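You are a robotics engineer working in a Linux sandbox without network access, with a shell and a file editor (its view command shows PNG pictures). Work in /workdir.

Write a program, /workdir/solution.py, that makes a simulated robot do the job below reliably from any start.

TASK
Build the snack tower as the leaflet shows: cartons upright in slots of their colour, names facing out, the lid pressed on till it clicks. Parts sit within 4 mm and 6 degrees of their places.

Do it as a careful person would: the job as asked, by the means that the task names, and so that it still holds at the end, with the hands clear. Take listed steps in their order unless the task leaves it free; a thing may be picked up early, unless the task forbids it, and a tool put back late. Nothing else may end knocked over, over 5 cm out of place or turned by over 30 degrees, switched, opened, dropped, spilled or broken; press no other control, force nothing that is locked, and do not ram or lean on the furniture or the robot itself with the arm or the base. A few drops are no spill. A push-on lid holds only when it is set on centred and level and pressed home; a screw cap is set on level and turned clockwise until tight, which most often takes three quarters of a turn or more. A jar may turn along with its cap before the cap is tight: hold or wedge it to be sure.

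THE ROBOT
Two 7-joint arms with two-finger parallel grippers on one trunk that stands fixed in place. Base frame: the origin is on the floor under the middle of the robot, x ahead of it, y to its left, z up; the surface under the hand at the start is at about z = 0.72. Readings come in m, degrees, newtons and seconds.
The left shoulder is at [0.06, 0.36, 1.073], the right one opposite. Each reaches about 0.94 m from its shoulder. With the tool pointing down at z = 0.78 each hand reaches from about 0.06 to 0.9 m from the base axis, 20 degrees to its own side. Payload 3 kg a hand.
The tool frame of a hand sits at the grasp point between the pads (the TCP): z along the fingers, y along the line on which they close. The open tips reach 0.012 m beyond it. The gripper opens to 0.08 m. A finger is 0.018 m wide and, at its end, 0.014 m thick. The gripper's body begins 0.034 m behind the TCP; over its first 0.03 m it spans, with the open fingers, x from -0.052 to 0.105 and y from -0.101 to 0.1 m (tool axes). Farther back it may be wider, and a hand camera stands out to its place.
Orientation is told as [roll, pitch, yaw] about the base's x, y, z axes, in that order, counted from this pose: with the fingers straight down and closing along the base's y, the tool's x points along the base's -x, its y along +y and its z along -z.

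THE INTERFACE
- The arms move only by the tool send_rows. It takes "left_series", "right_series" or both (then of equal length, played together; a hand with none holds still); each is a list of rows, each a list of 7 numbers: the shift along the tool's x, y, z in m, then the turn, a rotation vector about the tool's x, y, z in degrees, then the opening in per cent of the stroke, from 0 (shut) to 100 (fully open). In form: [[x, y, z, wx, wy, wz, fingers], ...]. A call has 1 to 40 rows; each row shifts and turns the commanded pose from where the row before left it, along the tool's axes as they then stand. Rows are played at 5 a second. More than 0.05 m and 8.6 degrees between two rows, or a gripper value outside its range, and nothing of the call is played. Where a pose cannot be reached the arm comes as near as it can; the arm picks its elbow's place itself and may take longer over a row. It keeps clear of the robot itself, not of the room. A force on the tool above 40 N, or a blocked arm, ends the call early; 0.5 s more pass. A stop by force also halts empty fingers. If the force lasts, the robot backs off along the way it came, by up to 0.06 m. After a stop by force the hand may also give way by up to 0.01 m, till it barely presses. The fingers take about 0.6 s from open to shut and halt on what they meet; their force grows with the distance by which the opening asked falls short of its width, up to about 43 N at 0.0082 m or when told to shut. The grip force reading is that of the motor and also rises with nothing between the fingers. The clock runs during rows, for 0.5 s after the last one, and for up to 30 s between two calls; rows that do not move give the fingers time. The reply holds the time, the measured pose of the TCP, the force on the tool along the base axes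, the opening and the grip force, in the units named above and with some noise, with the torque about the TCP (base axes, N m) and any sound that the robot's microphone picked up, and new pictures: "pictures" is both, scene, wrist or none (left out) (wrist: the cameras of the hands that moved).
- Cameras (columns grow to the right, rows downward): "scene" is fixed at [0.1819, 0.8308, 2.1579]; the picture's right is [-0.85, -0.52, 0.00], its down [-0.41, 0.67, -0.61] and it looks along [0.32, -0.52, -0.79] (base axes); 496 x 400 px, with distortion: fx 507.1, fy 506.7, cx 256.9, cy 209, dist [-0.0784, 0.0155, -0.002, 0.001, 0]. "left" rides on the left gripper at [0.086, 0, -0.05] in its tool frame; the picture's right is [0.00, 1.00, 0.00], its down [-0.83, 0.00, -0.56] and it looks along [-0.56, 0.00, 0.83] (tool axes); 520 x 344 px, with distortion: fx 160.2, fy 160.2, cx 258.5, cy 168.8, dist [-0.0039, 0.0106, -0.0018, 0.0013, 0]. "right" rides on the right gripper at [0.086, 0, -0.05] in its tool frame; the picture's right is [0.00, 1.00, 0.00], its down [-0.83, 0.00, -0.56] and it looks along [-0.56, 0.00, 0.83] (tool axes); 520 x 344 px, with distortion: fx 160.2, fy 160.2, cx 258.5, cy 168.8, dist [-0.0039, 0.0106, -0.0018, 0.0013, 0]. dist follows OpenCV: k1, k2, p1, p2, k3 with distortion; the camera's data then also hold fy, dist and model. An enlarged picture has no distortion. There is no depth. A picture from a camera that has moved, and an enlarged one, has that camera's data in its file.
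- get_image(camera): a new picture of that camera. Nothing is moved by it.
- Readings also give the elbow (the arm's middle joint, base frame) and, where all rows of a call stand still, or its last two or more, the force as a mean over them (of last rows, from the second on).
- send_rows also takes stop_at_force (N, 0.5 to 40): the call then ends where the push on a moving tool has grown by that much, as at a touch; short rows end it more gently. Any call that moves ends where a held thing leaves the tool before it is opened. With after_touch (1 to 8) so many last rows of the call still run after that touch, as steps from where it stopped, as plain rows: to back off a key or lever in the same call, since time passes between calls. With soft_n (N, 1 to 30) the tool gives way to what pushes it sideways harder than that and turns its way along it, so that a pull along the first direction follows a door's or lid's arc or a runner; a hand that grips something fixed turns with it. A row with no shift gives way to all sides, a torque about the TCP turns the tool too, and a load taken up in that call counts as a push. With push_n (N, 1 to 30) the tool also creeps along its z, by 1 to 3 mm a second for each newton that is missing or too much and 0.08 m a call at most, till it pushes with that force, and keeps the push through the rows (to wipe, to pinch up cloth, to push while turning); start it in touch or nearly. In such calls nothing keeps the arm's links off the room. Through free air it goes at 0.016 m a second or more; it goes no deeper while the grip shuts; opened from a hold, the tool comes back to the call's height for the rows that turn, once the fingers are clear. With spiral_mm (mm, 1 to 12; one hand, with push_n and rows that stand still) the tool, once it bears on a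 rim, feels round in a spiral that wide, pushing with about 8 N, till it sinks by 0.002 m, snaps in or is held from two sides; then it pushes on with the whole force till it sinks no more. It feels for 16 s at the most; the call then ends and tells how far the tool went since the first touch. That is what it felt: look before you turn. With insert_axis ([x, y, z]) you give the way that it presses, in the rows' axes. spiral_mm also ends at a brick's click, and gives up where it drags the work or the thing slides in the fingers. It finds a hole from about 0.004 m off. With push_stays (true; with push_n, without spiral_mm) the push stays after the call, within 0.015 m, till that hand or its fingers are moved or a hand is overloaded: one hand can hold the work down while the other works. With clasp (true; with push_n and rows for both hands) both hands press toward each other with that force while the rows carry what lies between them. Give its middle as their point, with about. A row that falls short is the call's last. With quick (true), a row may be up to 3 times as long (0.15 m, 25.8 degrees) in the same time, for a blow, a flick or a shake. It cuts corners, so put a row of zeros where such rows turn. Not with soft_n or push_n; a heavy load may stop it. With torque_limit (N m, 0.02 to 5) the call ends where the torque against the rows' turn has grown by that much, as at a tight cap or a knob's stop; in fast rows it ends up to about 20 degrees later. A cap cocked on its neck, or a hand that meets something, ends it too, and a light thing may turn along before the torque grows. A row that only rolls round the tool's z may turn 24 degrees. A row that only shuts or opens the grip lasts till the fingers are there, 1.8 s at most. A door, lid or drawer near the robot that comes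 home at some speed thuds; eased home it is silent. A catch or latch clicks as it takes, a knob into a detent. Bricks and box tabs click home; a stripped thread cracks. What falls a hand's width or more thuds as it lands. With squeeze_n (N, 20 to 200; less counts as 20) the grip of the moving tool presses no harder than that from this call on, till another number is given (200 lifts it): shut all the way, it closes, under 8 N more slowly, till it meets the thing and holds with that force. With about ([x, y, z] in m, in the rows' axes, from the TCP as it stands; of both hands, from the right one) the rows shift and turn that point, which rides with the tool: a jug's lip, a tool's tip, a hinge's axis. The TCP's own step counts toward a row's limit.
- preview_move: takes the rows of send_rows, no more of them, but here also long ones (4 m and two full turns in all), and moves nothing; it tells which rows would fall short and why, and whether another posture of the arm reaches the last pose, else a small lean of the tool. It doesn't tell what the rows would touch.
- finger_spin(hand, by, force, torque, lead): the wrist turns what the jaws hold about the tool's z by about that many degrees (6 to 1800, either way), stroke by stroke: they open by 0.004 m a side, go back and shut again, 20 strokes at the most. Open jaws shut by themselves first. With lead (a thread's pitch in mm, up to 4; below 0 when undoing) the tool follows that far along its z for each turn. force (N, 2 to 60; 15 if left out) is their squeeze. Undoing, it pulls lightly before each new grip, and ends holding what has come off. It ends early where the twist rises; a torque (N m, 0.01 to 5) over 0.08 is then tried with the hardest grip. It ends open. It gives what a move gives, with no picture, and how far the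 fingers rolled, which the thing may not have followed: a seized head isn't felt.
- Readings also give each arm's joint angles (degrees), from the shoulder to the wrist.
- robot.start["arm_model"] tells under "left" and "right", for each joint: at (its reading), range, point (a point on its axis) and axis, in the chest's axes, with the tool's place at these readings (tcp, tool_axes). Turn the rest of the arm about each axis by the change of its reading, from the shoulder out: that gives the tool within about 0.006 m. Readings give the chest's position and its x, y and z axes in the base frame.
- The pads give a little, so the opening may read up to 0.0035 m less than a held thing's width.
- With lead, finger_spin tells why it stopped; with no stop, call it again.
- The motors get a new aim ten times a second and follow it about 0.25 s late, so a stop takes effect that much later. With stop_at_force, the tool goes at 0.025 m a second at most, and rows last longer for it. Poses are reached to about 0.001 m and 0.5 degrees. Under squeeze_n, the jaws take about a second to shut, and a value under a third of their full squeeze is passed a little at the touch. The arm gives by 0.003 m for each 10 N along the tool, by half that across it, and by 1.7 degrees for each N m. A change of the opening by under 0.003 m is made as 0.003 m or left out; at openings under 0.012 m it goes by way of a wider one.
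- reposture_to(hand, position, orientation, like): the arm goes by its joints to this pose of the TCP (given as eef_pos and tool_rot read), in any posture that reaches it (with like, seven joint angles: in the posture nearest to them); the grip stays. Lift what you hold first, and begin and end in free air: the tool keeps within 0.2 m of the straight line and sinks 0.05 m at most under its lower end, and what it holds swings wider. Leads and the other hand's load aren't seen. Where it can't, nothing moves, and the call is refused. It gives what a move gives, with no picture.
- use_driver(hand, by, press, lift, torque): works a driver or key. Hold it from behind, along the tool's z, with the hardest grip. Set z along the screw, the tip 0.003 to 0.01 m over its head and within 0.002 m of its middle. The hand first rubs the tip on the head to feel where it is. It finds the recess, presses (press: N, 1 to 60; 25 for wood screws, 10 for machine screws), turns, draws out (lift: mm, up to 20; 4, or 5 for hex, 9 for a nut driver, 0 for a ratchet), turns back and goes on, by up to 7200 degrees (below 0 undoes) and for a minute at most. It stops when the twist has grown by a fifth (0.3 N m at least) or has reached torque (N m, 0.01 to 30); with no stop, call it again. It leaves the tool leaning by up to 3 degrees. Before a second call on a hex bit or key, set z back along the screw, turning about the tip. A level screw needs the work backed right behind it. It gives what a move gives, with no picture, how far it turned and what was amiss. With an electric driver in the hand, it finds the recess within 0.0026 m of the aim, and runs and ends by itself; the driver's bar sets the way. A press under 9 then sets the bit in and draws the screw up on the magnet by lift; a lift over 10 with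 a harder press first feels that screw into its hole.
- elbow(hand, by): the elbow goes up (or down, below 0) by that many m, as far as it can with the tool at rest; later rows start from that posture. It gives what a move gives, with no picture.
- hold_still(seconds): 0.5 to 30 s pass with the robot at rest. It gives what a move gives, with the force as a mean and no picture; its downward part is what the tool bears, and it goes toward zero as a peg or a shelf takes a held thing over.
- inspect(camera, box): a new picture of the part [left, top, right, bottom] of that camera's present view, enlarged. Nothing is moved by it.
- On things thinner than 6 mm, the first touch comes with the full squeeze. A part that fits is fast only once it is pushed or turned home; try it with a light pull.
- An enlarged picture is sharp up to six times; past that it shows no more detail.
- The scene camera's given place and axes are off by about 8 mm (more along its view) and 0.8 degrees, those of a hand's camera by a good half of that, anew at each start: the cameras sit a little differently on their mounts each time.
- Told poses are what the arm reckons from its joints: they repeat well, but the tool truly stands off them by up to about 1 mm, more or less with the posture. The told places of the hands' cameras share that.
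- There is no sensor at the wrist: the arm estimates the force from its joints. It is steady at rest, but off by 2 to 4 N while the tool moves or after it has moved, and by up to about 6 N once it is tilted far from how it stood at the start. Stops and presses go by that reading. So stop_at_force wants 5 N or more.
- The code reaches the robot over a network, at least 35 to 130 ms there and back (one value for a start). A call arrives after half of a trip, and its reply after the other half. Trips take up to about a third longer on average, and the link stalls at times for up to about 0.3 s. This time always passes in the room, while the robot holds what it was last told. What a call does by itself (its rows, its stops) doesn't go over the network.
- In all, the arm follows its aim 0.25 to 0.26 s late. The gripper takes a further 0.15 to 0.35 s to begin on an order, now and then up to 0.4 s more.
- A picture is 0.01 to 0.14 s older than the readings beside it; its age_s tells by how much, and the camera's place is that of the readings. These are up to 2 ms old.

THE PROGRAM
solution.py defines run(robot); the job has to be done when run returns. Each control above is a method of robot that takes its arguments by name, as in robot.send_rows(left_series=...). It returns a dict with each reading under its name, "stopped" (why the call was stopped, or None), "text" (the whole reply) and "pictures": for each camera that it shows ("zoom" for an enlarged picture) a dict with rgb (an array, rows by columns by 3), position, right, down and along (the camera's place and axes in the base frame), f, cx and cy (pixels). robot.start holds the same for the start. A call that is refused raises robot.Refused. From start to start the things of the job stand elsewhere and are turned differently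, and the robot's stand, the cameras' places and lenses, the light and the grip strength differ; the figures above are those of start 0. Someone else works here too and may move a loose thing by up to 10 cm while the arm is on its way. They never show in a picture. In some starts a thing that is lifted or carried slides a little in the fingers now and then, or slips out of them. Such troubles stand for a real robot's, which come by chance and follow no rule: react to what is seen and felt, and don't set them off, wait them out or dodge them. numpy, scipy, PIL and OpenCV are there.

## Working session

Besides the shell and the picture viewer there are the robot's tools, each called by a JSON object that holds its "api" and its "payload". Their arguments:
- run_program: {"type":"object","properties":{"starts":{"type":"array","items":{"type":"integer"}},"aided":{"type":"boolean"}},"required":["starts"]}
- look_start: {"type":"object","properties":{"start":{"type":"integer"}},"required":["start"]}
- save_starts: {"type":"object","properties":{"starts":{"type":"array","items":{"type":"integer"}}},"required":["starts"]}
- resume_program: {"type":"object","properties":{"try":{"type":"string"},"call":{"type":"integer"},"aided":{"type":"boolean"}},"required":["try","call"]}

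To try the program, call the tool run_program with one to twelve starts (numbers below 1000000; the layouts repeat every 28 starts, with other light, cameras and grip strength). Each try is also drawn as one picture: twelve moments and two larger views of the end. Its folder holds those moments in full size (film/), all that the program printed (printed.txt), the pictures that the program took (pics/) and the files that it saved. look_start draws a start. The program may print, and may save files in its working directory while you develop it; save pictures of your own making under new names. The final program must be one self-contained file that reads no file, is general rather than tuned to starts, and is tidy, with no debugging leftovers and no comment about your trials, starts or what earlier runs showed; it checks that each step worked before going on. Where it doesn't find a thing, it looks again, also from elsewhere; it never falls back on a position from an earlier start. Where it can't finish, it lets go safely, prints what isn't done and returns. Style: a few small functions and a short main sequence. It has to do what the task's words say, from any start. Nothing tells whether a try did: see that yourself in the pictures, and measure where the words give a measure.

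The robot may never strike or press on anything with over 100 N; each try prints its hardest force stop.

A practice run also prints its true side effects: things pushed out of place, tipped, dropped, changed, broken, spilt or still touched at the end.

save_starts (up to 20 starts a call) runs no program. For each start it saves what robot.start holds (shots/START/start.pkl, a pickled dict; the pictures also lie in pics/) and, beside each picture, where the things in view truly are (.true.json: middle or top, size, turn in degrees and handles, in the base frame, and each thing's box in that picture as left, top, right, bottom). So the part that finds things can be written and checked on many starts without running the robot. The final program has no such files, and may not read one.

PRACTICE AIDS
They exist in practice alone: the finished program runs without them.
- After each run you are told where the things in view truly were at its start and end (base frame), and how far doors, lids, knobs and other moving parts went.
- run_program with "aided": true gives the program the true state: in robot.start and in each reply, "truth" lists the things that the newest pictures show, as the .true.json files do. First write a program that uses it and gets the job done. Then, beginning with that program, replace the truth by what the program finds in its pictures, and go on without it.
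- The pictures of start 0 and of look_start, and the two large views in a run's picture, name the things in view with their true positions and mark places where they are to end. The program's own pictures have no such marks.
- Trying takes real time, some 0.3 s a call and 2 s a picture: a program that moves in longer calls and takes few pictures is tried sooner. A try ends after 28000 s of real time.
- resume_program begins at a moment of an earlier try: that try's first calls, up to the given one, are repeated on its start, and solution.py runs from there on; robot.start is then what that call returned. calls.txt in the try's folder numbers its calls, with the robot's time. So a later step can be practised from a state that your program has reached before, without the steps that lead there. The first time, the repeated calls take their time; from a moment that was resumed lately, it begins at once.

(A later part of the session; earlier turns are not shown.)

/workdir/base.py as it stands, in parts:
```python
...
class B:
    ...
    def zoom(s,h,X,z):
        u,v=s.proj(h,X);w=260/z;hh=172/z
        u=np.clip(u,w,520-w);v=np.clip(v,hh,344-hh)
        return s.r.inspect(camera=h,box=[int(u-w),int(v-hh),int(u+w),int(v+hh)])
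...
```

View /workdir/o.png

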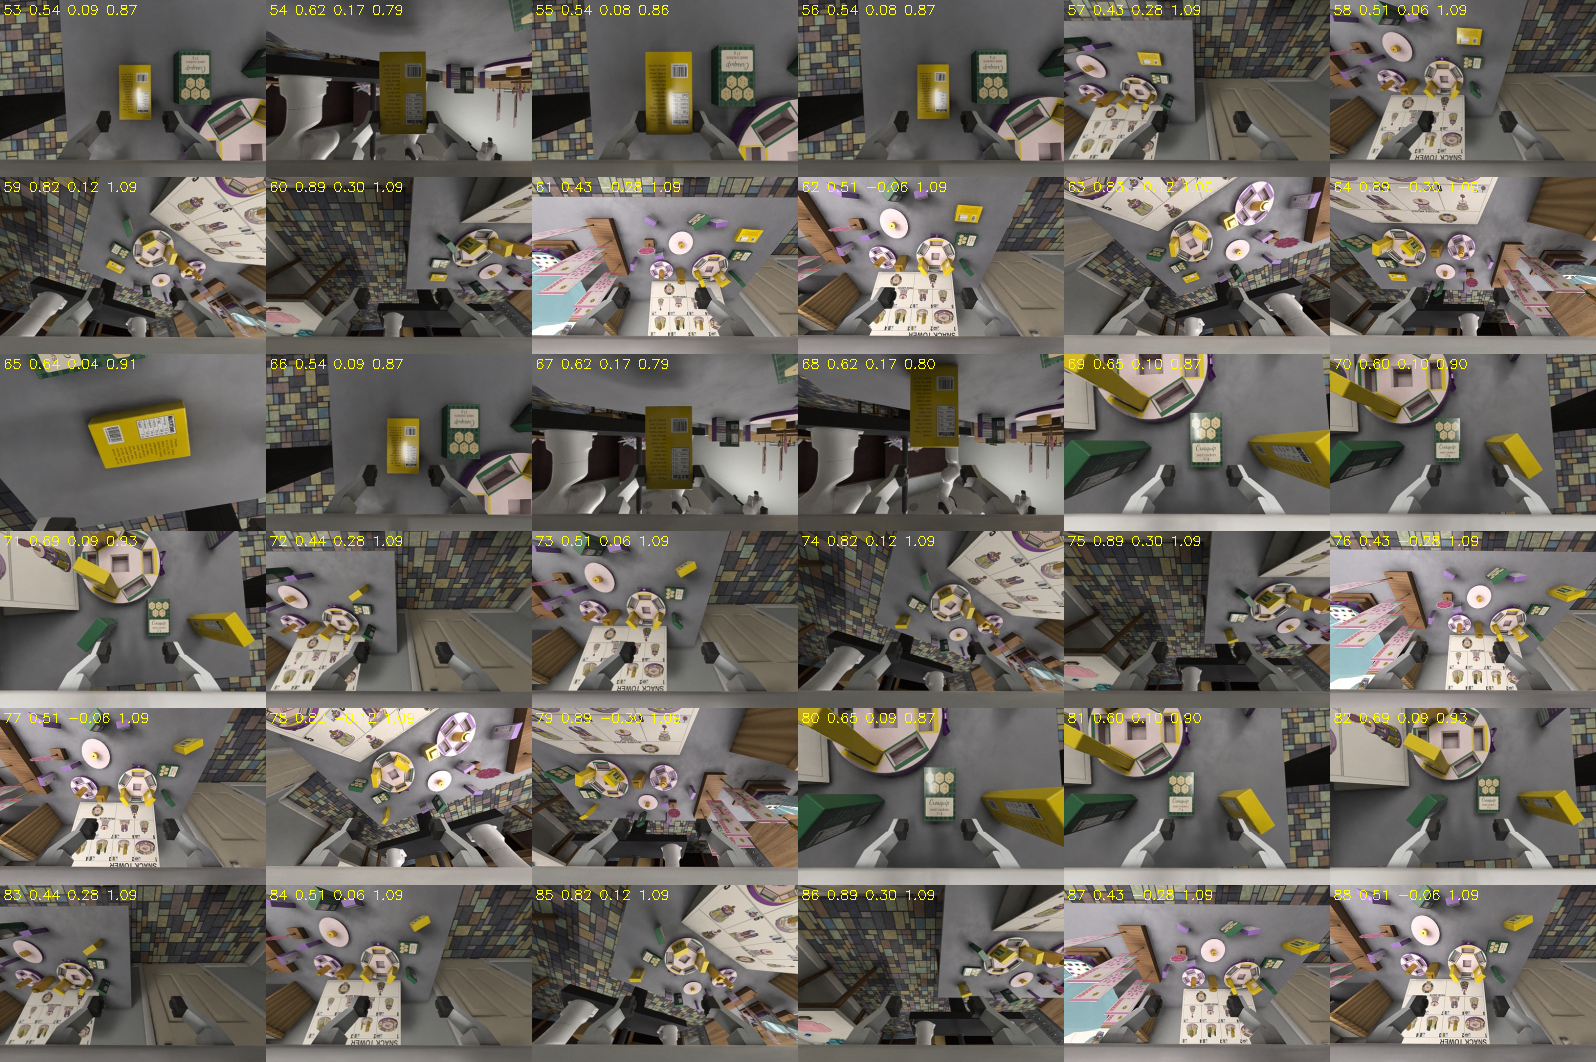

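```bash
cd /workdir && ./mk.sh; cat src/30_reach.py; cat src/10_geometry.py
```

```text
1622 solution.py
# ---------------------------------------------------------------- reach and clearance

SIDES = {"left": 1, "right": -1}
UPPER_ARM, FOREARM, WRIST_OFFSET, HAND_LENGTH = 0.3266, 0.3928, 0.088, 0.207
TIGHT, TIGHTEST = 0.0015, -0.002  # gaps that the generous balls below must keep, as a rule and as a last resort
LONGEST = 0.713  # from shoulder to wrist with the elbow still a little bent
FOREARM_RADII = 0.055, 0.055, 0.08, 0.07, 0.07
HAND = np.array([  # balls that fill the hand: x, y, z, radius
    *product((-0.006, 0.006), np.linspace(-0.088, 0.088, 14), [-0.0475], [0.0135]),
    *product([0], np.linspace(-0.083, 0.083, 10), (-0.07, -0.096), [0.021]),
    *product([0], (-0.03, 0, 0.03), [-0.092], [0.031]),
    *product([-0.039], (-0.004, 0.004), (-0.056, -0.07), [0.014]),
    *product((0.088, 0.098), [0], (-0.06, -0.069), [0.0135]),
    *[(x, 0, 0.44 * x - 0.105, 0.009) for x in (0.04, 0.052, 0.064, 0.076)],
    *[(0.03 * np.cos(a), 0.03 * np.sin(a), -0.124, 0.016) for a in np.arange(8) * np.pi / 4],
    *product([0], [0], (-0.15, -0.18, -0.21, -0.25), [0.047]),
    *product([0], (0.05, 0.07), [-0.133], [0.023]), *product([0], (-0.06, -0.08), [-0.12], [0.011])])
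FINGERS = np.array([(x, side * y, z, r) for x in (-0.003, 0.003) for side in (-1, 1) for y, z, r in (
    (0.007, 0.005, 0.007), (0.009, -0.004, 0.0085), (0.014, -0.015, 0.0095), (0.018, -0.026, 0.0095))])


def hand_balls(opening):
    spread = np.r_[np.zeros(len(HAND)), np.sign(FINGERS[:, 1]) / 2][:, None] * [0, 1, 0, 0]
    return np.vstack([HAND, FINGERS]) + np.multiply.outer(opening, spread)


def posture(side, poses):
    """For tool poses, with the elbow up: wrist, elbow, spare reach, spare joint travel, last joint."""
    side = np.asarray(side)[..., None]
    shoulder = [0.06, 0, 1.073] + side * [0, 0.36, 0]
    axis = poses[..., :3, 2]
    knuckle = poses[..., :3, 3] - HAND_LENGTH * axis
    forearm = unit(knuckle - shoulder)
    for _ in range(6):
        offset = unit(forearm - dot(forearm, axis) * axis)
        wrist = knuckle - WRIST_OFFSET * offset
        span = np.linalg.norm(wrist - shoulder, axis=-1, keepdims=True)
        out = (wrist - shoulder) / span
        over = unit(UP - dot(UP, out) * out)
        along = (span ** 2 + UPPER_ARM ** 2 - FOREARM ** 2) / (2 * span)
        rise = np.sqrt(np.maximum(UPPER_ARM ** 2 - along ** 2, 0.002))
        slope = np.arctan2(rise, span - along) + np.radians(12.1)
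        forearm = np.cos(slope) * out - np.sin(slope) * over
    roll = np.degrees(np.arccos(np.clip(dot(unit(np.cross(axis, forearm)), np.cross(over, -out)), -1, 1)))
    bend = np.degrees(np.arccos(np.clip(dot(forearm, axis), -1, 1)))
    spin = np.degrees(np.arctan2(-side * dot(offset, poses[..., :3, 1]), -dot(offset, poses[..., :3, 0])))
    spin = wrap(spin + 45)
    travel = np.minimum.reduce([100 - roll, bend, 164 - abs(spin)])
    return wrist, shoulder + along * out + rise * over, LONGEST - span[..., 0], travel[..., 0], spin[..., 0]


def clearance(side, poses, balls, solids, enough=0.03):
    """Least gap between the solids and the forearm or the balls that ride with the tool."""
    wrist, elbow = posture(side, poses)[:2]
    across = 0.045 * unit(np.cross(poses[:, :3, 2], elbow - wrist))
    forearm = [wrist + across, wrist - across] + [wrist + t * (elbow - wrist) for t in (0.2, 0.4, 0.6)]
    centres = np.concatenate([apply(poses, balls[..., :3]), np.stack(forearm, 1)], 1)
    radii = np.broadcast_to(np.r_[balls.reshape(-1, *balls.shape[-2:])[0, :, 3], FOREARM_RADII], centres.shape[:2])
    x, y, z = np.ascontiguousarray(np.moveaxis(centres, -1, 0), np.float32)
    reach = np.float32(radii + enough)
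    lowest, gaps = z - reach, np.full(radii.shape, enough)
    for pose, (width, depth, bottom, top) in solids:
        spread = np.hypot(width, depth or 0) / 2
        slant = np.hypot(*pose[:2, 2])
        near = lowest < pose[2, 3] + top + slant * spread
        near &= (x - pose[0, 3]) ** 2 + (y - pose[1, 3]) ** 2 < (reach + spread + slant * top) ** 2
        if near.any():
            gap = distance(centres[near], [(pose, (width, depth, bottom, top))]) - radii[near]
            gaps[near] = np.minimum(gaps[near], gap)
    return gaps.min(1)


def strain(side, poses):
    """Cost of poses near the end of the reach or of a joint, across the body or far tilted; infinite if beyond."""
    wrist, _, reach, travel, _ = posture(side, poses)
    cost = sum(np.maximum(excess, 0) for excess in (1 - reach / 0.01, 2 - travel / 20, -3 * side * wrist[..., 1],
                                                    11 + 20 * poses[..., 2, 2]))
    return np.where((reach < 0) | (travel < 15), np.inf, cost)


def efforts(grips, places, play, solids):
    """For each place of a part and each grip, the cost of coming straight down to it, or infinity."""
    poses = np.array(places)[:, None] @ grips.hold
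    sides, widths = [np.broadcast_to(values, poses.shape[:2]) for values in (grips.side, grips.width)]
    cost = np.maximum(strain(sides, poses), strain(sides, raised(poses, 0.09))) + grips.cost / 2
    gap = np.where(np.isfinite(cost), 0.014, TIGHTEST)
    for height in (0, 0.025, 0.06):
        free = gap > TIGHTEST
        if free.any():
            balls = hand_balls(widths[free] + play)
            gap[free] = np.minimum(gap[free], clearance(sides[free], raised(poses[free], height), balls, solids, 0.014))
    return cost + np.select([gap > TIGHT, gap > TIGHTEST], [4 * (1 - gap / 0.014) ** 2, 50 - gap / 0.0002], np.inf)


"""Builds the snack tower of the leaflet.

The hand cameras find the parts by colour and measure them by their edges. Each part is
gripped so that both its place on the table and its seat are in reach and clear of the rest,
measured again in the fingers, set in by feel and looked at once more.
"""
from collections import namedtuple
from contextlib import suppress
from copy import copy
from functools import cache
from itertools import permutations, product

import cv2
import numpy as np
from scipy.ndimage import gaussian_filter1d
from scipy.spatial.transform import Rotation

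# ---------------------------------------------------------------- geometry (metres, degrees)

TABLE = 0.72
UP = np.array([0.0, 0.0, 1.0])
DOWN = np.diag([-1.0, 1.0, -1.0, 1.0])


def frame(x=0.0, y=0.0, z=0.0, yaw=0.0, pitch=0.0, roll=0.0):
    pose = np.eye(4)
    pose[:3, :3] = Rotation.from_euler("xyz", [roll, pitch, yaw], degrees=True).as_matrix()
    pose[:3, 3] = x, y, z
    return pose


def nudge(change):
    """The pose of a shift followed by a rotation vector in radians."""
    pose = np.eye(4)
    pose[:3, :3] = Rotation.from_rotvec(change[3:]).as_matrix()
    pose[:3, 3] = change[:3]
    return pose


def change_of(pose):
    return np.r_[pose[:3, 3], Rotation.from_matrix(pose[:3, :3]).as_rotvec()]


def inv(pose):
    return np.linalg.inv(pose)


def apply(pose, points):
    """Points (n, 3) carried by one pose or by each of a stack of poses."""
    return points @ np.swapaxes(pose[..., :3, :3], -1, -2) + pose[..., None, :3, 3]


def unit(vectors):
    return vectors / np.maximum(np.linalg.norm(vectors, axis=-1, keepdims=True), 1e-12)


def dot(a, b):
    return (a * b).sum(-1, keepdims=True)


def raised(pose, height):
    return frame(z=height) @ pose


def yaw_of(pose):
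    return np.degrees(np.arctan2(pose[1, 0] - pose[0, 1], pose[0, 0] + pose[1, 1]))


def upright(pose, height):
    return frame(*pose[:2, 3], height, yaw_of(pose))


def wrap(angle, period=360):
    return (angle + period / 2) % period - period / 2


def apart(a, b):
    """Distance and angle between two poses."""
    step = inv(a) @ b
    return np.linalg.norm(step[:3, 3]), np.degrees(Rotation.from_matrix(step[:3, :3]).magnitude())


def distance(points, solids):
    """Signed distance of points from the nearest solid; a solid without depth is a cylinder."""
    nearest = np.ones(points.shape[:-1])
    for pose, (width, depth, bottom, top) in solids:
        x, y, z = np.moveaxis((points - pose[:3, 3]) @ pose[:3, :3], -1, 0)
        out = [np.maximum(bottom - z, z - top)]
        out += [abs(x) - width / 2, abs(y) - depth / 2] if depth else [np.hypot(x, y) - width / 2]
        outside = np.sqrt(sum(np.maximum(d, 0) ** 2 for d in out))
        nearest = np.minimum(nearest, outside + np.minimum(np.maximum.reduce(out), 0))
    return nearest


# ---------------------------------------------------------------- the kit
# A part's frame stands in the middle of its foot; its name, or the tier's bow, faces along -y.

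CARTONS = ("yellow", "green", "purple")
BOXES = (*CARTONS, "column")
ROUND = ("small tier", "lid")
CARD = 0.078  # how far the middle of the topper's card is from the tip of its stick
SHAPES = {  # solids as width, depth (None: round), bottom, top
    "large tier": [(0.184, None, 0, 0.022)],
    "yellow": [(0.052, 0.020, 0, 0.088)],
    "green": [(0.052, 0.020, 0, 0.088)],
    "column": [(0.036, 0.036, 0, 0.090), (0.022, 0.022, 0.090, 0.103)],
    "small tier": [(0.124, None, 0, 0.022), (0.026, None, 0.022, 0.078), (0.015, None, 0.078, 0.085)],
    "purple": [(0.038, 0.016, 0, 0.070)],
    "lid": [(0.108, None, 0, 0.012), (0.024, None, 0.012, 0.036)],
    "topper": [(0.0044, None, 0, 0.050)],
    "stand": [(0.04, 0.04, 0, 0.03)],
    "rack": [(0.28, 0.085, 0, 0.034)],
    "leaflet": [],
}
OFF_CENTRE = {
    "large tier": [(frame(y=-0.1), (0.058, 0.022, 0, 0.022))],
    "rack": [(frame(0.06 * i - 0.004, 0.0225 if i % 2 else -0.0225), shape) for i in range(-2, 3)
             for shape in ((0.008, 0.008, 0, 0.1), (0.007, 0.068, 0.098, 0.254))],
    "topper": [(frame(z=CARD, roll=90), (0.062, None, -0.001, 0.001))],
    "leaflet": [(frame(roll=-36), (0.43, 0.012, 0, 0.335))],
}
LARGE_SLOTS = [frame(yaw=yaw) @ frame(y=-0.065, z=0.006) for yaw in range(0, 360, 60)]
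SMALL_SLOTS = [frame(yaw=yaw) @ frame(y=-0.039, z=0.006) for yaw in range(0, 360, 90)]
STEPS = {  # in the leaflet's order: what holds the part, its seats there, how deep it goes in
    "yellow": ("large tier", LARGE_SLOTS[0::2], 0.016),
    "green": ("large tier", LARGE_SLOTS[1::2], 0.016),
    "column": ("large tier", [frame(z=0.006)], 0.016),
    "small tier": ("column", [frame(z=0.090)], 0.013),
    "purple": ("small tier", SMALL_SLOTS, 0.016),
    "lid": ("small tier", [frame(z=0.078)], 0.007),
    "topper": ("lid", [frame(z=0.0115)], 0.0245),
}
SYMMETRY = {"column": 4, "small tier": 4, "lid": 8, "topper": 2}
GRIPS = {  # height of the grip, width between the pads for each turn of the hand, greatest tilt
    "large tier": (0.023, dict.fromkeys(range(0, 360, 90), 0.0), 20),  # shut fingers in its socket
    "yellow": (0.076, {0: 0.020, 90: 0.052, 180: 0.020, 270: 0.052}, 40),
    "green": (0.076, {0: 0.020, 90: 0.052, 180: 0.020, 270: 0.052}, 40),
    "column": (0.079, dict.fromkeys(range(0, 360, 90), 0.036), 40),
    "small tier": (0.062, dict.fromkeys(range(0, 360, 15), 0.026), 30),
    "purple": (0.059, {0: 0.016, 90: 0.038, 180: 0.016, 270: 0.038}, 40),
    "lid": (0.029, dict.fromkeys(range(0, 360, 15), 0.024), 30),
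    "topper": (0.090, {0: 0.002, 180: 0.002}, 40),
}


class Part:
    def __init__(self, kind, pose):
        self.kind, self.pose = kind, pose
        self.seat = None  # the number of its seat once it is in the tower
        self.read = kind not in CARTONS  # whether its print has told which way round it is

    def fallen(self):
        return self.pose[2, 2] < 0.9

    def solids(self):
        return [(self.pose, shape) for shape in SHAPES[self.kind]] + [
            (self.pose @ pose, shape) for pose, shape in OFF_CENTRE.get(self.kind, [])]


def solids_of(parts, *but):
    return [solid for part in parts if part not in but for solid in part.solids()]
```

{"api": "run_program", "payload": {"starts": [172], "aided": true}}

```text
start 172: the program ran to its end; ended at 805 s after 395 calls; force stops 0; side effects: none; picture: runs/053_start172/film.png
truly, at the start (base frame, m): large round tier middle [0.708, -0.036, 0.731], turned -92.0 degrees; yellow wafer carton middle [0.602, 0.165, 0.764], turned 45.0 degrees; green cracker carton middle [0.481, -0.162, 0.764], turned -50.0 degrees; yellow wafer carton middle [0.492, 0.225, 0.764], turned 22.0 degrees; green cracker carton middle [0.587, 0.091, 0.764], turned 175.0 degrees; yellow wafer carton middle [0.478, 0.121, 0.764], turned 83.0 degrees; green cracker carton middle [0.759, 0.113, 0.764], turned 47.0 degrees; gold square column middle [0.561, 0.019, 0.771], turned 69.0 degrees; small round tier middle [0.728, -0.294, 0.762], turned -70.0 degrees; purple sweet carton middle [0.487, -0.087, 0.755], turned 100.0 degrees; purple sweet carton middle [0.669, -0.426, 0.755], turned -13.0 degrees; purple sweet carton middle [0.48, -0.325, 0.755], turned -119.0 degrees; purple sweet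 carton middle [0.614, -0.299, 0.755], turned -76.0 degrees; pink thank-you topper middle [0.576, -0.346, 0.78], turned -90.0 degrees; round lid with gold knob middle [0.578, -0.205, 0.738], turned -91.0 degrees; banknote on a skewer middle [0.552, -0.5, 0.849], turned -90.0 degrees
truly, at the end (base frame, m): large round tier middle [0.708, -0.036, 0.731], turned -92.0 degrees; yellow wafer carton middle [0.751, 0.019, 0.77], turned 149.0 degrees; green cracker carton middle [0.686, 0.021, 0.77], turned -151.0 degrees; yellow wafer carton middle [0.652, -0.033, 0.77], turned -92.0 degrees; green cracker carton middle [0.782, -0.038, 0.77], turned 89.0 degrees; yellow wafer carton middle [0.747, -0.094, 0.77], turned 28.0 degrees; green cracker carton middle [0.683, -0.091, 0.77], turned -31.0 degrees; gold square column middle [0.717, -0.036, 0.777], turned -91.0 degrees; small round tier middle [0.717, -0.037, 0.858], turned 179.0 degrees; purple sweet carton middle [0.678, -0.035, 0.857], turned -91.0 degrees; purple sweet carton middle [0.756, -0.038, 0.857], turned 89.0 degrees; purple sweet carton middle [0.717, -0.076, 0.857], turned -1.0 degrees; pink thank-you topper middle [0.717, -0.035, 0.96], turned -91.0 degrees; round lid with gold knob middle [0.717, -0.037, 0.912], turned -179.0 degrees; banknote on a skewer middle [0.492, -0.545, 0.849], turned -90.0 degrees; banknote on a skewer middle [0.552, -0.5, 0.849], turned -90.0 degrees
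Looking again: stopped in row 4 (right hand): the held thing left the tool; the commanded pose is now the measured one
Looking again: stopped in row 4 (right hand): the held thing left the tool; the commanded pose is now the measured one
Looking again: the lid is not where it was
The tower is built.
real 581s cpu 40s views 101
```

```bash
cd /workdir && cp final_v9.py solution.py && python3 - <<'E'
import glob,cv2,numpy as np
fs=sorted(glob.glob('runs/052_start172/pics/*zoom.png'))
ims=[cv2.resize(cv2.imread(fs[i]),(800,530)) for i in (69,71,80,82)]
cv2.imwrite('o.png',np.vstack([np.hstack(ims[:2]),np.hstack(ims[2:])]))
print([f[-12:-9] for f in fs[69:84]])
E
cat src/25_find.py; cat src/20_vision.py; sed -n 225,275p runs/052_start172/calls.txt | tr '\n' ';'
```

```text
['274', '276', '278', '282', '284', '286', '288', '292', '294', '298', '300', '303', '305', '308', '315']
# ---------------------------------------------------------------- finding

CELL = 0.003
AREA = np.stack(np.meshgrid(np.arange(0.3, 1.14, CELL), np.arange(-0.72, 0.52, CELL), [TABLE],
                            indexing="ij"), -1)[:, :, 0]


def patch(width, depth, y=0.0, yaws=(0,)):
    return [(frame(yaw=yaw) @ frame(y=y), (width, depth, -1, 1)) for yaw in yaws]


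MARKS = {  # how many there are, the turns to try, and patches of colour with their heights
    "large tier": (1, range(0, 120, 5), [("white", 0.022, patch(0.184, None)),
                                         ("yellow", 0.022, patch(0.06, 0.008, -0.082, (0, 120, 240))),
                                         ("green", 0.022, patch(0.06, 0.008, -0.082, (60, 180, 300)))]),
    "leaflet": (1, range(-120, -59, 2), [("white", 0.003, patch(0.41, 0.03, 0.012))]),
    "rack": (1, range(-20, 21, 2), [("wood", 0.034, patch(0.28, 0.085))]),
    "small tier": (1, range(0, 90, 5), [("white", 0.022, patch(0.124, None)),
                                        ("purple", 0.022, patch(0.047, 0.008, -0.054, (0, 90, 180, 270)))]),
    "lid": (1, [0], [("white", 0.012, patch(0.108, None)), ("yellow", 0.03, patch(0.024, None))]),
    "yellow": (3, range(0, 180, 6), [("yellow", 0.088, patch(0.052, 0.020))]),
    "column": (1, range(0, 90, 6), [("yellow", 0.085, patch(0.036, 0.036)), ("yellow", 0.102, patch(0.022, 0.022))]),
    "green": (3, range(0, 180, 6), [("green", 0.088, patch(0.052, 0.020))]),
    "purple": (4, range(0, 180, 6), [("purple", 0.070, patch(0.038, 0.016))]),
    "topper": (1, range(-180, 0, 6), [("pink", 0.084, patch(0.056, 0.007))]),
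}
TOPPER_LEANS = (0.002, 0), (0.02, 13), (0.012, -18)  # the height of the fallen topper's card, and its slope
STICK = np.outer(np.linspace(0.004, 0.044, 11), UP)
CARD_FACE = apply(frame(z=CARD, roll=90), ring(0.02, 0)[:, 0])
LEAST_SCORE = {"large tier": 0.05, "small tier": 0.12, "lid": 0.2, "column": 0.25}


def colour_of(kind):
    return MARKS[kind][2][0][0]


def table_grey(views):
    middle = AREA[80:180:3, 140:300:3]
    return np.median(np.vstack([view.sample(view.project(middle))[view.shows(middle)] for view in views]), 0)


def votes(views, colour, height, solids):
    """For each cell of the table at this height: how well the views agree that it has the colour."""
    points = AREA + height * UP
    yes, count = 0, 0.6
    for view in views:
        seen = cv2.resize(np.float32(view.shows(points[1::3, 1::3], solids)), points.shape[1::-1])
        yes, count = yes + seen * view.sample(view.project(points), view.mask(colour)), count + seen
    return (yes / count) ** 2


def stencil(patches, yaw, open_back):
    """Weights that add up the inside of the patches and take off their surroundings."""
    reach = int(max(np.hypot(*pose[:2, 3]) + np.hypot(w, d or 0) / 2 for pose, (w, d, _, _) in patches) / CELL) + 5
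    steps = np.arange(-reach, reach + 1) * CELL
    cells = apply(frame(yaw=-yaw), np.stack(np.meshgrid(steps, steps, [0], indexing="ij"), -1)[:, :, 0])
    gap = distance(cells, patches)
    inside = np.clip(0.5 - gap / CELL, 0, 1)
    around = (gap > 0.002) & (gap < 0.011) & (cells[..., 1] < (0.02 if open_back else 1))
    return np.float32(inside / inside.sum() - around / around.sum())


def candidates(views, kind, count, known, yaws, marks):
    """The likeliest places of things with these marks, away from the known solids, with their scores."""
    scores = np.zeros((len(yaws), *AREA.shape[:2]))
    for colour, height, patches in marks:
        agreed = votes(views, colour, height, known)
        scores += [cv2.filter2D(agreed, -1, stencil(patches, yaw, kind == "leaflet") / len(marks)) for yaw in yaws]
    best = scores.max(0) * (distance(AREA + 0.015 * UP, known) > 0.007)
    if kind == "leaflet":  # it stands behind the parts
        best *= AREA[..., 0] > np.mean([pose[0, 3] for pose, _ in known])
    for _ in range(count):
        cell = np.unravel_index(best.argmax(), best.shape)
        part = Part(kind, frame(*AREA[cell], yaws[scores[:, cell[0], cell[1]].argmax()]))
        yield part, best[cell]
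        best = best * (distance(AREA + 0.015 * UP, part.solids()) > 0.012)


def coloured(views, points, colour, solids):
    """How much of what the views show of these points has the colour; NaN if they show too little."""
    values = np.concatenate([view.sample(view.project(points), view.mask(colour))[view.shows(points, solids)]
                             for view in views])
    return values.mean() if len(values) > 5 else np.nan


def match(views, part, others, slack=ON_TABLE, scope=0.003):
    """Fits a part, and tells how well its edges, and the colours of a box or the topper, bear the result out."""
    share, spots = fit(views, part, others, slack, scope), []
    if part.kind in CARTONS or part.kind in BOXES and part.seat is None:
        width, depth, _, height = SHAPES[part.kind][0]
        plain, enough = product(np.linspace(-0.42, 0.42, 7), np.linspace(-0.35, 0.35, 4), [1]), 0.4
        if part.fallen():
            plain, enough = product(np.linspace(-0.5, 0.5, 6), (-0.2, 0.2), np.linspace(0, 1, 8)), 0.2
        spots = [(np.array(list(plain)) * [width, depth, height], colour_of(part.kind), enough)]
        others = others + part.solids()
    elif part.kind == "topper":
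        spots = [(CARD_FACE, "pink", 0.3), (STICK, "vivid", 0.7)] if part.fallen() else [(CARD_FACE, "pink", 0.3)]
    for points, colour, enough in spots:
        share *= np.fmin(coloured(views, apply(part.pose, points), colour, others) / enough, 1)
    return share


def find(views, kind, count, known, least=0.52):
    """Up to so many standing things of a kind: those that colours and edges bear out best."""
    merits = {}
    for part, score in candidates(views, kind, count + 2, known, *MARKS[kind][1:]):
        part.pose = raised(part.pose, 0.006 * (kind == "topper"))
        if score > LEAST_SCORE.get(kind, 0.3):
            share = 1 if kind == "leaflet" else match(views, part, known + solids_of(merits), scope=0.004)
            if share > least:
                merits[part] = share + score
    return sorted(merits, key=merits.get, reverse=True)[:count]


def rests(kind):
    """The ways in which a part may lie: its turn about its axis, the patch that it covers, and how high that is."""
    width, depth, _, height = SHAPES[kind][0]
    if kind == "topper":
        return [(0, patch(width, height), width)]
    return [(0, patch(width, height), depth), (90, patch(depth, height), width)]


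def laid(kind, place, turn, top, lean=0):
    """The pose of a part that lies, or leans, with its middle over the place."""
    middle = SHAPES[kind][0][3] / 2
    return place @ frame(z=top / 2 + middle * np.sin(np.radians(lean)), roll=90 - lean) @ frame(z=-middle, yaw=turn)


def find_fallen(views, kind, known, ground):
    """A list of the one lying or leaning box of a kind, on or near the ground, that the views bear out best."""
    best, found = 0.72, []
    for turn, covered, top in rests(kind):
        marks = [(colour, 0.8 * top, covered) for colour in (colour_of(kind), "white", "vivid")]
        spots = [spot.pose for spot, score in candidates(views, kind, 6, known, range(0, 180, 10), marks)
                 if score > 0.05 and cv2.pointPolygonTest(ground, tuple(spot.pose[:2, 3]), True) > -0.12]
        for spot, lean, yaw in product(spots[:3], (0, 15, 35), (-10, 0, 10, 170, 180, 190)):
            part, slack = Part(kind, laid(kind, spot @ frame(yaw=yaw), turn, top, lean)), TUMBLED if lean else ON_TABLE
            if fit(views, part, known, slack, 0.01, raised(spot, top)) > 0.75 * best:
                if (share := match(views, part, known, slack) - 0.05 * (lean > 0)) > best:
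                    best, found = share, [part]
    return found


def find_fallen_topper(views, known):
    """A list of the lying or leaning topper: its card is found by colour, the way of its stick by edges."""
    best, found = 0.55, []
    marks = [("pink", 0.004, patch(0.054, None))]
    spots = [spot.pose for spot, score in candidates(views, "topper", 2, known, [0], marks) if score > 0.1]
    for spot, (rise, lean), yaw in product(spots, TOPPER_LEANS, range(0, 360, 10)):
        part = Part("topper", spot @ frame(z=rise, yaw=yaw, roll=90 - lean) @ frame(z=-CARD))
        if coloured(views, apply(part.pose, STICK), "vivid", known) > 0.15:
            if (share := match(views, part, known, TUMBLED if lean else ON_TABLE, 0.005) - 0.05 * (lean != 0)) > best:
                best, found = share, [part]
    return found


def complete(views, parts, least=0.52):
    """Adds the things that the list lacks as far as the views show them; names the kinds still missing."""
    missing = []
    for kind, (count, _, _) in MARKS.items():
        if lacking := count - sum(part.kind == kind for part in parts):
            found = find(views, kind, lacking, solids_of(parts), least)
            parts += found
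            missing += [kind] * (lacking - len(found))
    return missing


def face_bow(views, tier, others):
    """Turns the large tier's frame to the one of its yellow slots that has the bow."""
    bow = np.array([(x, -0.099, z) for x in (-0.02, -0.012, 0, 0.012, 0.02) for z in (0.008, 0.012, 0.016)])
    solids = others + tier.solids()[:1]
    tier.pose = max((tier.pose @ frame(yaw=yaw) for yaw in (0, 120, 240)),
                    key=lambda pose: np.fmax(coloured(views, apply(pose, bow), "purple", solids), 0))


NAME_SIDE = {  # a colour channel, a spot that is lighter on the name's side than a second one, an offset
    "yellow": (0, (0.15, 0.32, 0.70, 0.80), (0.50, 0.62, 0.38, 0.68), 0.0),
    "green": (0, (0.60, 0.85, 0.62, 0.82), (0.12, 0.20, 0.37, 0.46), 0.1),
    "purple": (1, (0.17, 0.37, 0.70, 0.80), (0.15, 0.40, 0.39, 0.48), 0.14),
}
TOP_END = {  # the like for either side when it is the right way up
    "yellow": (2, (0.12, 0.25, 0.17, 0.23), (0.75, 0.88, 0.77, 0.83), 0.0),
    "green": (0, (0.28, 0.38, 0.445, 0.48), (0.62, 0.72, 0.52, 0.555), 0.0),
    "purple": (1, (0.1, 0.32, 0.41, 0.445), (0.68, 0.9, 0.555, 0.59), 0.0),
}


def contrasts(views, part, solids, channel, first, second, offset):
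    """For a carton's front and back: how surely the views show the first spot lighter than the second."""
    width, depth, _, height = SHAPES[part.kind][0]
    spots = np.array([[((u - 0.5) * width, -depth / 2, (1 - v) * height) for u in np.linspace(*spot[:2], 6)
                       for v in np.linspace(*spot[2:], 4)] for spot in (first, second)])
    corners = np.array([[0, -depth / 2, height], [width, -depth / 2, height], [0, -depth / 2, 0]])
    evidence = np.zeros(2)
    for view, back in product(views, (0, 1)):
        pose = part.pose @ frame(yaw=180 * back)
        if view.shows(apply(pose, spots), solids).all():
            light, dark = np.log(view.sample(view.project(apply(pose, spots)))[..., channel].mean(1) + 18)
            area = abs(np.linalg.det(np.diff(view.project(apply(pose, corners)), axis=0)))
            evidence[back] += np.clip(light - dark + offset, -0.4, 0.4) * np.clip(area / 400 - 0.25, 0, 2)
    return evidence


def read_print(views, part, solids):
    """Turns a carton's frame toward its name, or a fallen one's toward its top; tells whether that is known."""
    if part.fallen():
        evidence = contrasts(views, part, solids, *TOP_END[part.kind]).sum()
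        flip = frame(z=SHAPES[part.kind][0][3], pitch=180)
    else:
        evidence = contrasts(views, part, solids, *NAME_SIDE[part.kind]) @ [1, -1]
        flip = frame(yaw=180)
    if abs(evidence) > (0.6 if part.read else 0.3):
        part.pose, part.read = part.pose @ flip if evidence < 0 else part.pose, True
    return part.read


# ---------------------------------------------------------------- seeing

ON_TABLE = np.array([0.01, 0.01, 0, 0, 0, 0.2])  # how far a fit may shift (m) and turn (rad) a pose
LEANING = np.array([0.005, 0.005, 0, 0.015, 0.015, 0.2])
TUMBLED = np.array([0.008, 0.008, 0.008, 0.15, 0.15, 0.15])
MOUNT = np.array([0.005, 0.005, 0.01, 0.008, 0.008, 0.008])
PRINTED_FRAMES = {  # slots in a tier, the distances of their frames' edges from its middle, half their width
    "large tier": (6, (0.0486, 0.0516, 0.0786, 0.0854), 0.0315),
    "small tier": (4, (0.0246, 0.0276, 0.0505, 0.0576), 0.0245),
}


def hidden(eye, points, solids, skin=0.0004):
    """Whether a solid lies between the eye and each of the points."""
    covered = np.zeros(points.shape[:-1], bool)
    for pose, (width, depth, bottom, top) in solids:
        start, way = (eye - pose[:3, 3]) @ pose[:3, :3], (points - eye) @ pose[:3, :3] + 1e-12
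        half = np.array([width, depth or width]) / 2 - skin
        low, high = (np.r_[-half, bottom + skin] - start) / way, (np.r_[half, top - skin] - start) / way
        enter, leave = np.minimum(low, high).max(-1), np.maximum(low, high).min(-1)
        if not depth:
            a, b = (way[..., :2] ** 2).sum(-1), way[..., :2] @ start[:2]
            root = np.sqrt(np.maximum(b ** 2 - a * (start[:2] @ start[:2] - half[0] ** 2), 0))
            enter, leave = np.maximum(enter, (-b - root) / a), np.minimum(leave, (-b + root) / a)
        covered |= (enter < leave) & (enter < 1) & (leave > 0)
    return covered


class View:
    """An undistorted picture of a hand's camera."""

    def __init__(self, arm, picture, tool, gap):
        self.arm, self.rgb = arm, picture["rgb"].astype(np.float32)
        self.focal, self.middle = picture["f"], np.array([picture["cx"], picture["cy"]])
        self.told = frame(*picture["position"])
        self.told[:3, :3] = Rotation.from_matrix(
            np.column_stack([picture[axis] for axis in ("right", "down", "along")])).as_matrix()
        self.masks = {}
        self.hand = [(tool, (0.066, 0.21, -0.1, -0.031))] + [
            (tool @ frame(y=side * (gap / 2 + out)), shape) for side in (-1, 1) for out, shape in FINGER_BLOCKS]

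    def camera(self):
        return self.told @ self.arm.mount

    def project(self, points):
        local = apply(inv(self.camera()), points)
        return local[..., :2] / np.maximum(local[..., 2:], 1e-4) * self.focal + self.middle

    def shows(self, points, solids=()):
        pixels = self.project(points)
        inside = ((pixels > 2) & (pixels < np.array(self.rgb.shape[1::-1]) - 3)).all(-1)
        return inside & ~hidden(self.camera()[:3, 3], points, [*self.hand, *solids])

    def sample(self, pixels, image=None):
        image = self.rgb if image is None else image
        flat = pixels.reshape(len(pixels), -1, 2).astype(np.float32)
        values = cv2.remap(image, flat, None, cv2.INTER_LINEAR, borderMode=cv2.BORDER_REPLICATE)
        return values.reshape(pixels.shape[:-1] + image.shape[2:])

    def mask(self, colour):
        """Where the picture has this colour, judged against the grey of the table."""
        if colour not in self.masks:
            balanced = cv2.GaussianBlur(self.rgb / np.float32(self.arm.grey), (0, 0), 0.6)
            hsv = cv2.cvtColor(balanced, cv2.COLOR_RGB2HSV)
            self.masks[colour] = np.float32(cv2.inRange(hsv, *COLOURS[colour]) > 0)
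        return self.masks[colour]


COLOURS = {  # least and greatest hue, saturation and brightness
    "yellow": ((36, 0.35, 0.5), (75, 1, 9)), "green": ((115, 0.14, 0.2), (165, 1, 9)),
    "purple": ((245, 0.17, 0.25), (295, 1, 9)), "pink": ((320, 0.26, 0.6), (355, 1, 9)),
    "white": ((0, 0, 1.35), (360, 0.2, 9)), "wood": ((10, 0.25, 0.4), (38, 1, 9)),
    "vivid": ((0, 0.15, 0), (360, 1, 9)),
}
FINGER_BLOCKS = [(0.008, (0.021, 0.017, -0.012, 0.013)), (0.016, (0.026, 0.028, -0.024, -0.006)),
                 (0.026, (0.026, 0.034, -0.034, -0.018))]


def line(start, end, spacing=0.004):
    """Samples of an edge: pairs of points close behind each other."""
    start, way = np.array(start, float), np.subtract(end, start)
    count = max(int(np.linalg.norm(way) / spacing), 2)
    return start + ((np.arange(count) + 0.5)[:, None, None] / count + [[0], [0.001]]) * way


def ring(radius, height):
    angles = np.linspace(0, 2 * np.pi, int(radius * 900) + 16, endpoint=False)[:, None] + [0, 0.001]
    return np.stack([radius * np.cos(angles), radius * np.sin(angles), np.full_like(angles, height)], -1)


def white_edges(kind):
    """Borders of the white tops, each running with the white on its left."""
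    if kind not in ("large tier", *ROUND):
        return []
    width, _, _, top = SHAPES[kind][0]
    count, radii, half = PRINTED_FRAMES.get(kind, (0, (0, 0), 0))
    lines = [line((-x, -r, top), (x, -r, top), 0.006) for r, x in zip(radii, 0.85 * half * np.array([1, -1, 1, -1]))]
    lines += [line((half, 0.001 - radii[-1], top), (half, -radii[-2], top))[:, ::-1],
              line((-half, 0.001 - radii[-1], top), (-half, -radii[-2], top))]
    return [ring(width / 2, top)] + [apply(frame(yaw=360 * i / count), edge) for i in range(count) for edge in lines]


def outline(part, eye=np.ones(3)):
    """Samples of a part's edges in its frame, for an eye at that place, and which border on white."""
    edges = white_edges(part.kind)
    white = sum(map(len, edges))
    if part.kind == "topper":
        tip = nudge(np.r_[0, 0, 0.0022, np.cross(UP, unit(eye * [1, 1, 0])) * np.arccos(unit(eye)[2])])
        edges = [apply(frame(y=np.sign(eye[1]) * 0.0007, z=CARD, roll=90), ring(0.0287, 0)),
                 apply(tip, ring(0.0022, 0))]
    for width, depth, bottom, top in SHAPES[part.kind]:
        if depth:
            corners = np.array([(1, 1), (1, -1), (-1, -1), (-1, 1)]) * [width / 2, depth / 2]
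            for a, b in zip(corners, np.roll(corners, 1, 0)):
                edges += [line((*a, top), (*b, top), 0.003), line((*a, bottom), (*b, bottom), 0.004)]
        else:
            spread = np.arccos(min(width / 2 / np.hypot(*eye[:2]), 1))
            angles = np.arctan2(eye[1], eye[0]) + np.array([-spread, spread])
            corners = width / 2 * np.column_stack([np.cos(angles), np.sin(angles)])
            edges += [ring(width / 2, top)] * (0.01 < width < 0.1)
        edges += [line((*corner, bottom), (*corner, top), 0.006) for corner in corners]
    samples = np.concatenate(edges)
    return samples, np.arange(len(samples)) < white


def nearest_edges(view, samples, white, scope):
    """For each sample: its normal in the picture, and how far along it the likeliest edge lies."""
    pixels = view.project(samples)
    along = unit(pixels[:, 1] - pixels[:, 0])
    normal = along[:, ::-1] * [1, -1]
    steps = np.arange(-1, 1.001, 1 / (int(5 * scope.max()) + 6)) * (2.5 * scope.max() + 3)
    pitch = steps[1] - steps[0]
    colours = np.log(60 + view.sample(pixels[:, None, None, 0] + steps[:, None, None] * normal[:, None, None]
                                      + np.array([[-1.2], [0], [1.2]]) * along[:, None, None]).mean(2))
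    slope, whiter = [gaussian_filter1d(c, 0.7 / pitch, axis=1, order=1) / pitch for c in (colours, colours.min(2))]
    slope = np.where(white[:, None], 1.5 * whiter, np.linalg.norm(slope, axis=2))
    before, here, after = slope[:, :-2], slope[:, 1:-1], slope[:, 2:]
    shift = steps[1:-1] + pitch / 2 * (before - after) / np.minimum(before - 2 * here + after, -1e-9)
    score = (here >= before) * (here >= after) * np.sqrt(np.maximum(here - 0.018, 0))
    score = score * np.exp(-0.5 * (steps[1:-1] / scope[:, None]) ** 2)
    best = np.arange(len(samples)), score.argmax(1)
    return normal, np.where(score[best] > 0.003, shift[best], 99)


def fit(views, part, others, slack=ON_TABLE, scope=0.003, pivot=None, arms=(), give=0.0):
    """Moves the part about the pivot, and these arms' cameras, till its outline lies on the pictures' edges.

    The part may be squeezed by about `give` a side along the pivot's y.
    Returns the share of the outline that was found; NaN where too little of it is in view.
    """
    pivot = frame(*part.pose[:3, 3]) if pivot is None else pivot
    offset, mounts = inv(pivot) @ part.pose, [arm.mount for arm in arms]
    slack = np.concatenate([slack] + [MOUNT] * len(arms) + [[give]])
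    change, share = np.zeros(len(slack)), 0
    for scope in np.r_[np.geomspace(scope, 0.0005, 7), 0.0004]:
        rows, misses, scales = [], [], []
        for view in views:
            to_camera = inv(view.camera()) @ part.pose
            samples, white = outline(part, inv(to_camera)[:3, 3])
            seen = view.shows(apply(part.pose, samples[:, 0]), others + part.solids())
            if seen.any():
                samples = samples[seen]
                local, lever = apply(to_camera, samples[:, 0]), apply(offset, samples[:, 0])
                pixels = np.maximum(max(scope, give) * view.focal / local[:, 2], 0.8)
                normal, miss = nearest_edges(view, apply(part.pose, samples), white[seen], pixels)
                pull = np.c_[normal, -dot(normal, local[:, :2]) / local[:, 2:]] * view.focal / local[:, 2:]
                own = pull @ (to_camera @ inv(offset))[:3, :3]
                rows.append(np.hstack([own, np.cross(lever, own)] + [
                    np.c_[-pull, np.cross(pull, local)] * (arm is view.arm) for arm in arms
                ] + [own[:, 1:2] * lever[:, 1:2] / abs(lever[:, 1]).max()]))
                misses.append(miss)
                scales.append(pixels)
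        if sum(map(len, rows)) < 15:
            return np.nan
        rows, miss, scale = np.vstack(rows) * slack, np.concatenate(misses), np.concatenate(scales)
        step = np.zeros(len(slack))
        for _ in range(5):
            weighted = rows.T * (miss < 99) / (1.2 * scale ** 2 + 4 * (miss - rows @ step) ** 2)
            step = np.linalg.solve(weighted @ rows + np.eye(len(slack)), weighted @ miss - change)
        change[:-1] += step[:-1]
        share = np.mean(abs(miss - rows @ step) < 1.5 * scale)
        moves = [nudge(move) for move in (change * slack)[:-1].reshape(-1, 6)]
        part.pose = pivot @ moves[0] @ offset
        for arm, mount, move in zip(arms, mounts, moves[1:]):
            arm.mount = mount @ move
    return share


225 597.4 s send_rows;226 598.8 s send_rows;227 603.2 s send_rows;228 603.3 s inspect;229 604.4 s send_rows;230 606.6 s send_rows;231 607.8 s send_rows;232 609.6 s send_rows;233 609.7 s inspect;234 620.0 s send_rows;235 620.0 s inspect;236 621.9 s send_rows;237 622.0 s inspect;238 623.8 s send_rows;239 623.9 s inspect;240 625.8 s send_rows;241 628.1 s send_rows;242 632.1 s send_rows;243 632.2 s inspect;244 634.8 s send_rows;245 634.9 s inspect;246 639.9 s send_rows;247 640.0 s inspect;248 642.8 s send_rows;249 642.9 s inspect;250 649.3 s send_rows;251 652.8 s send_rows;252 652.9 s inspect;253 655.3 s send_rows;254 655.4 s inspect;255 660.6 s send_rows;256 662.0 s elbow;257 663.0 s send_rows;258 663.1 s inspect;259 665.7 s send_rows;260 665.8 s inspect;261 677.2 s send_rows;262 683.4 s send_rows;263 683.5 s inspect;264 685.1 s send_rows;265 685.2 s inspect;266 687.3 s send_rows;267 687.4 s inspect;268 689.2 s send_rows;269 690.4 s send_rows;270 692.6 s send_rows;271 694.0 s send_rows;272 696.3 s send_rows;273 700.3 s send_rows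;274 700.4 s inspect;275 702.8 s send_rows;
```

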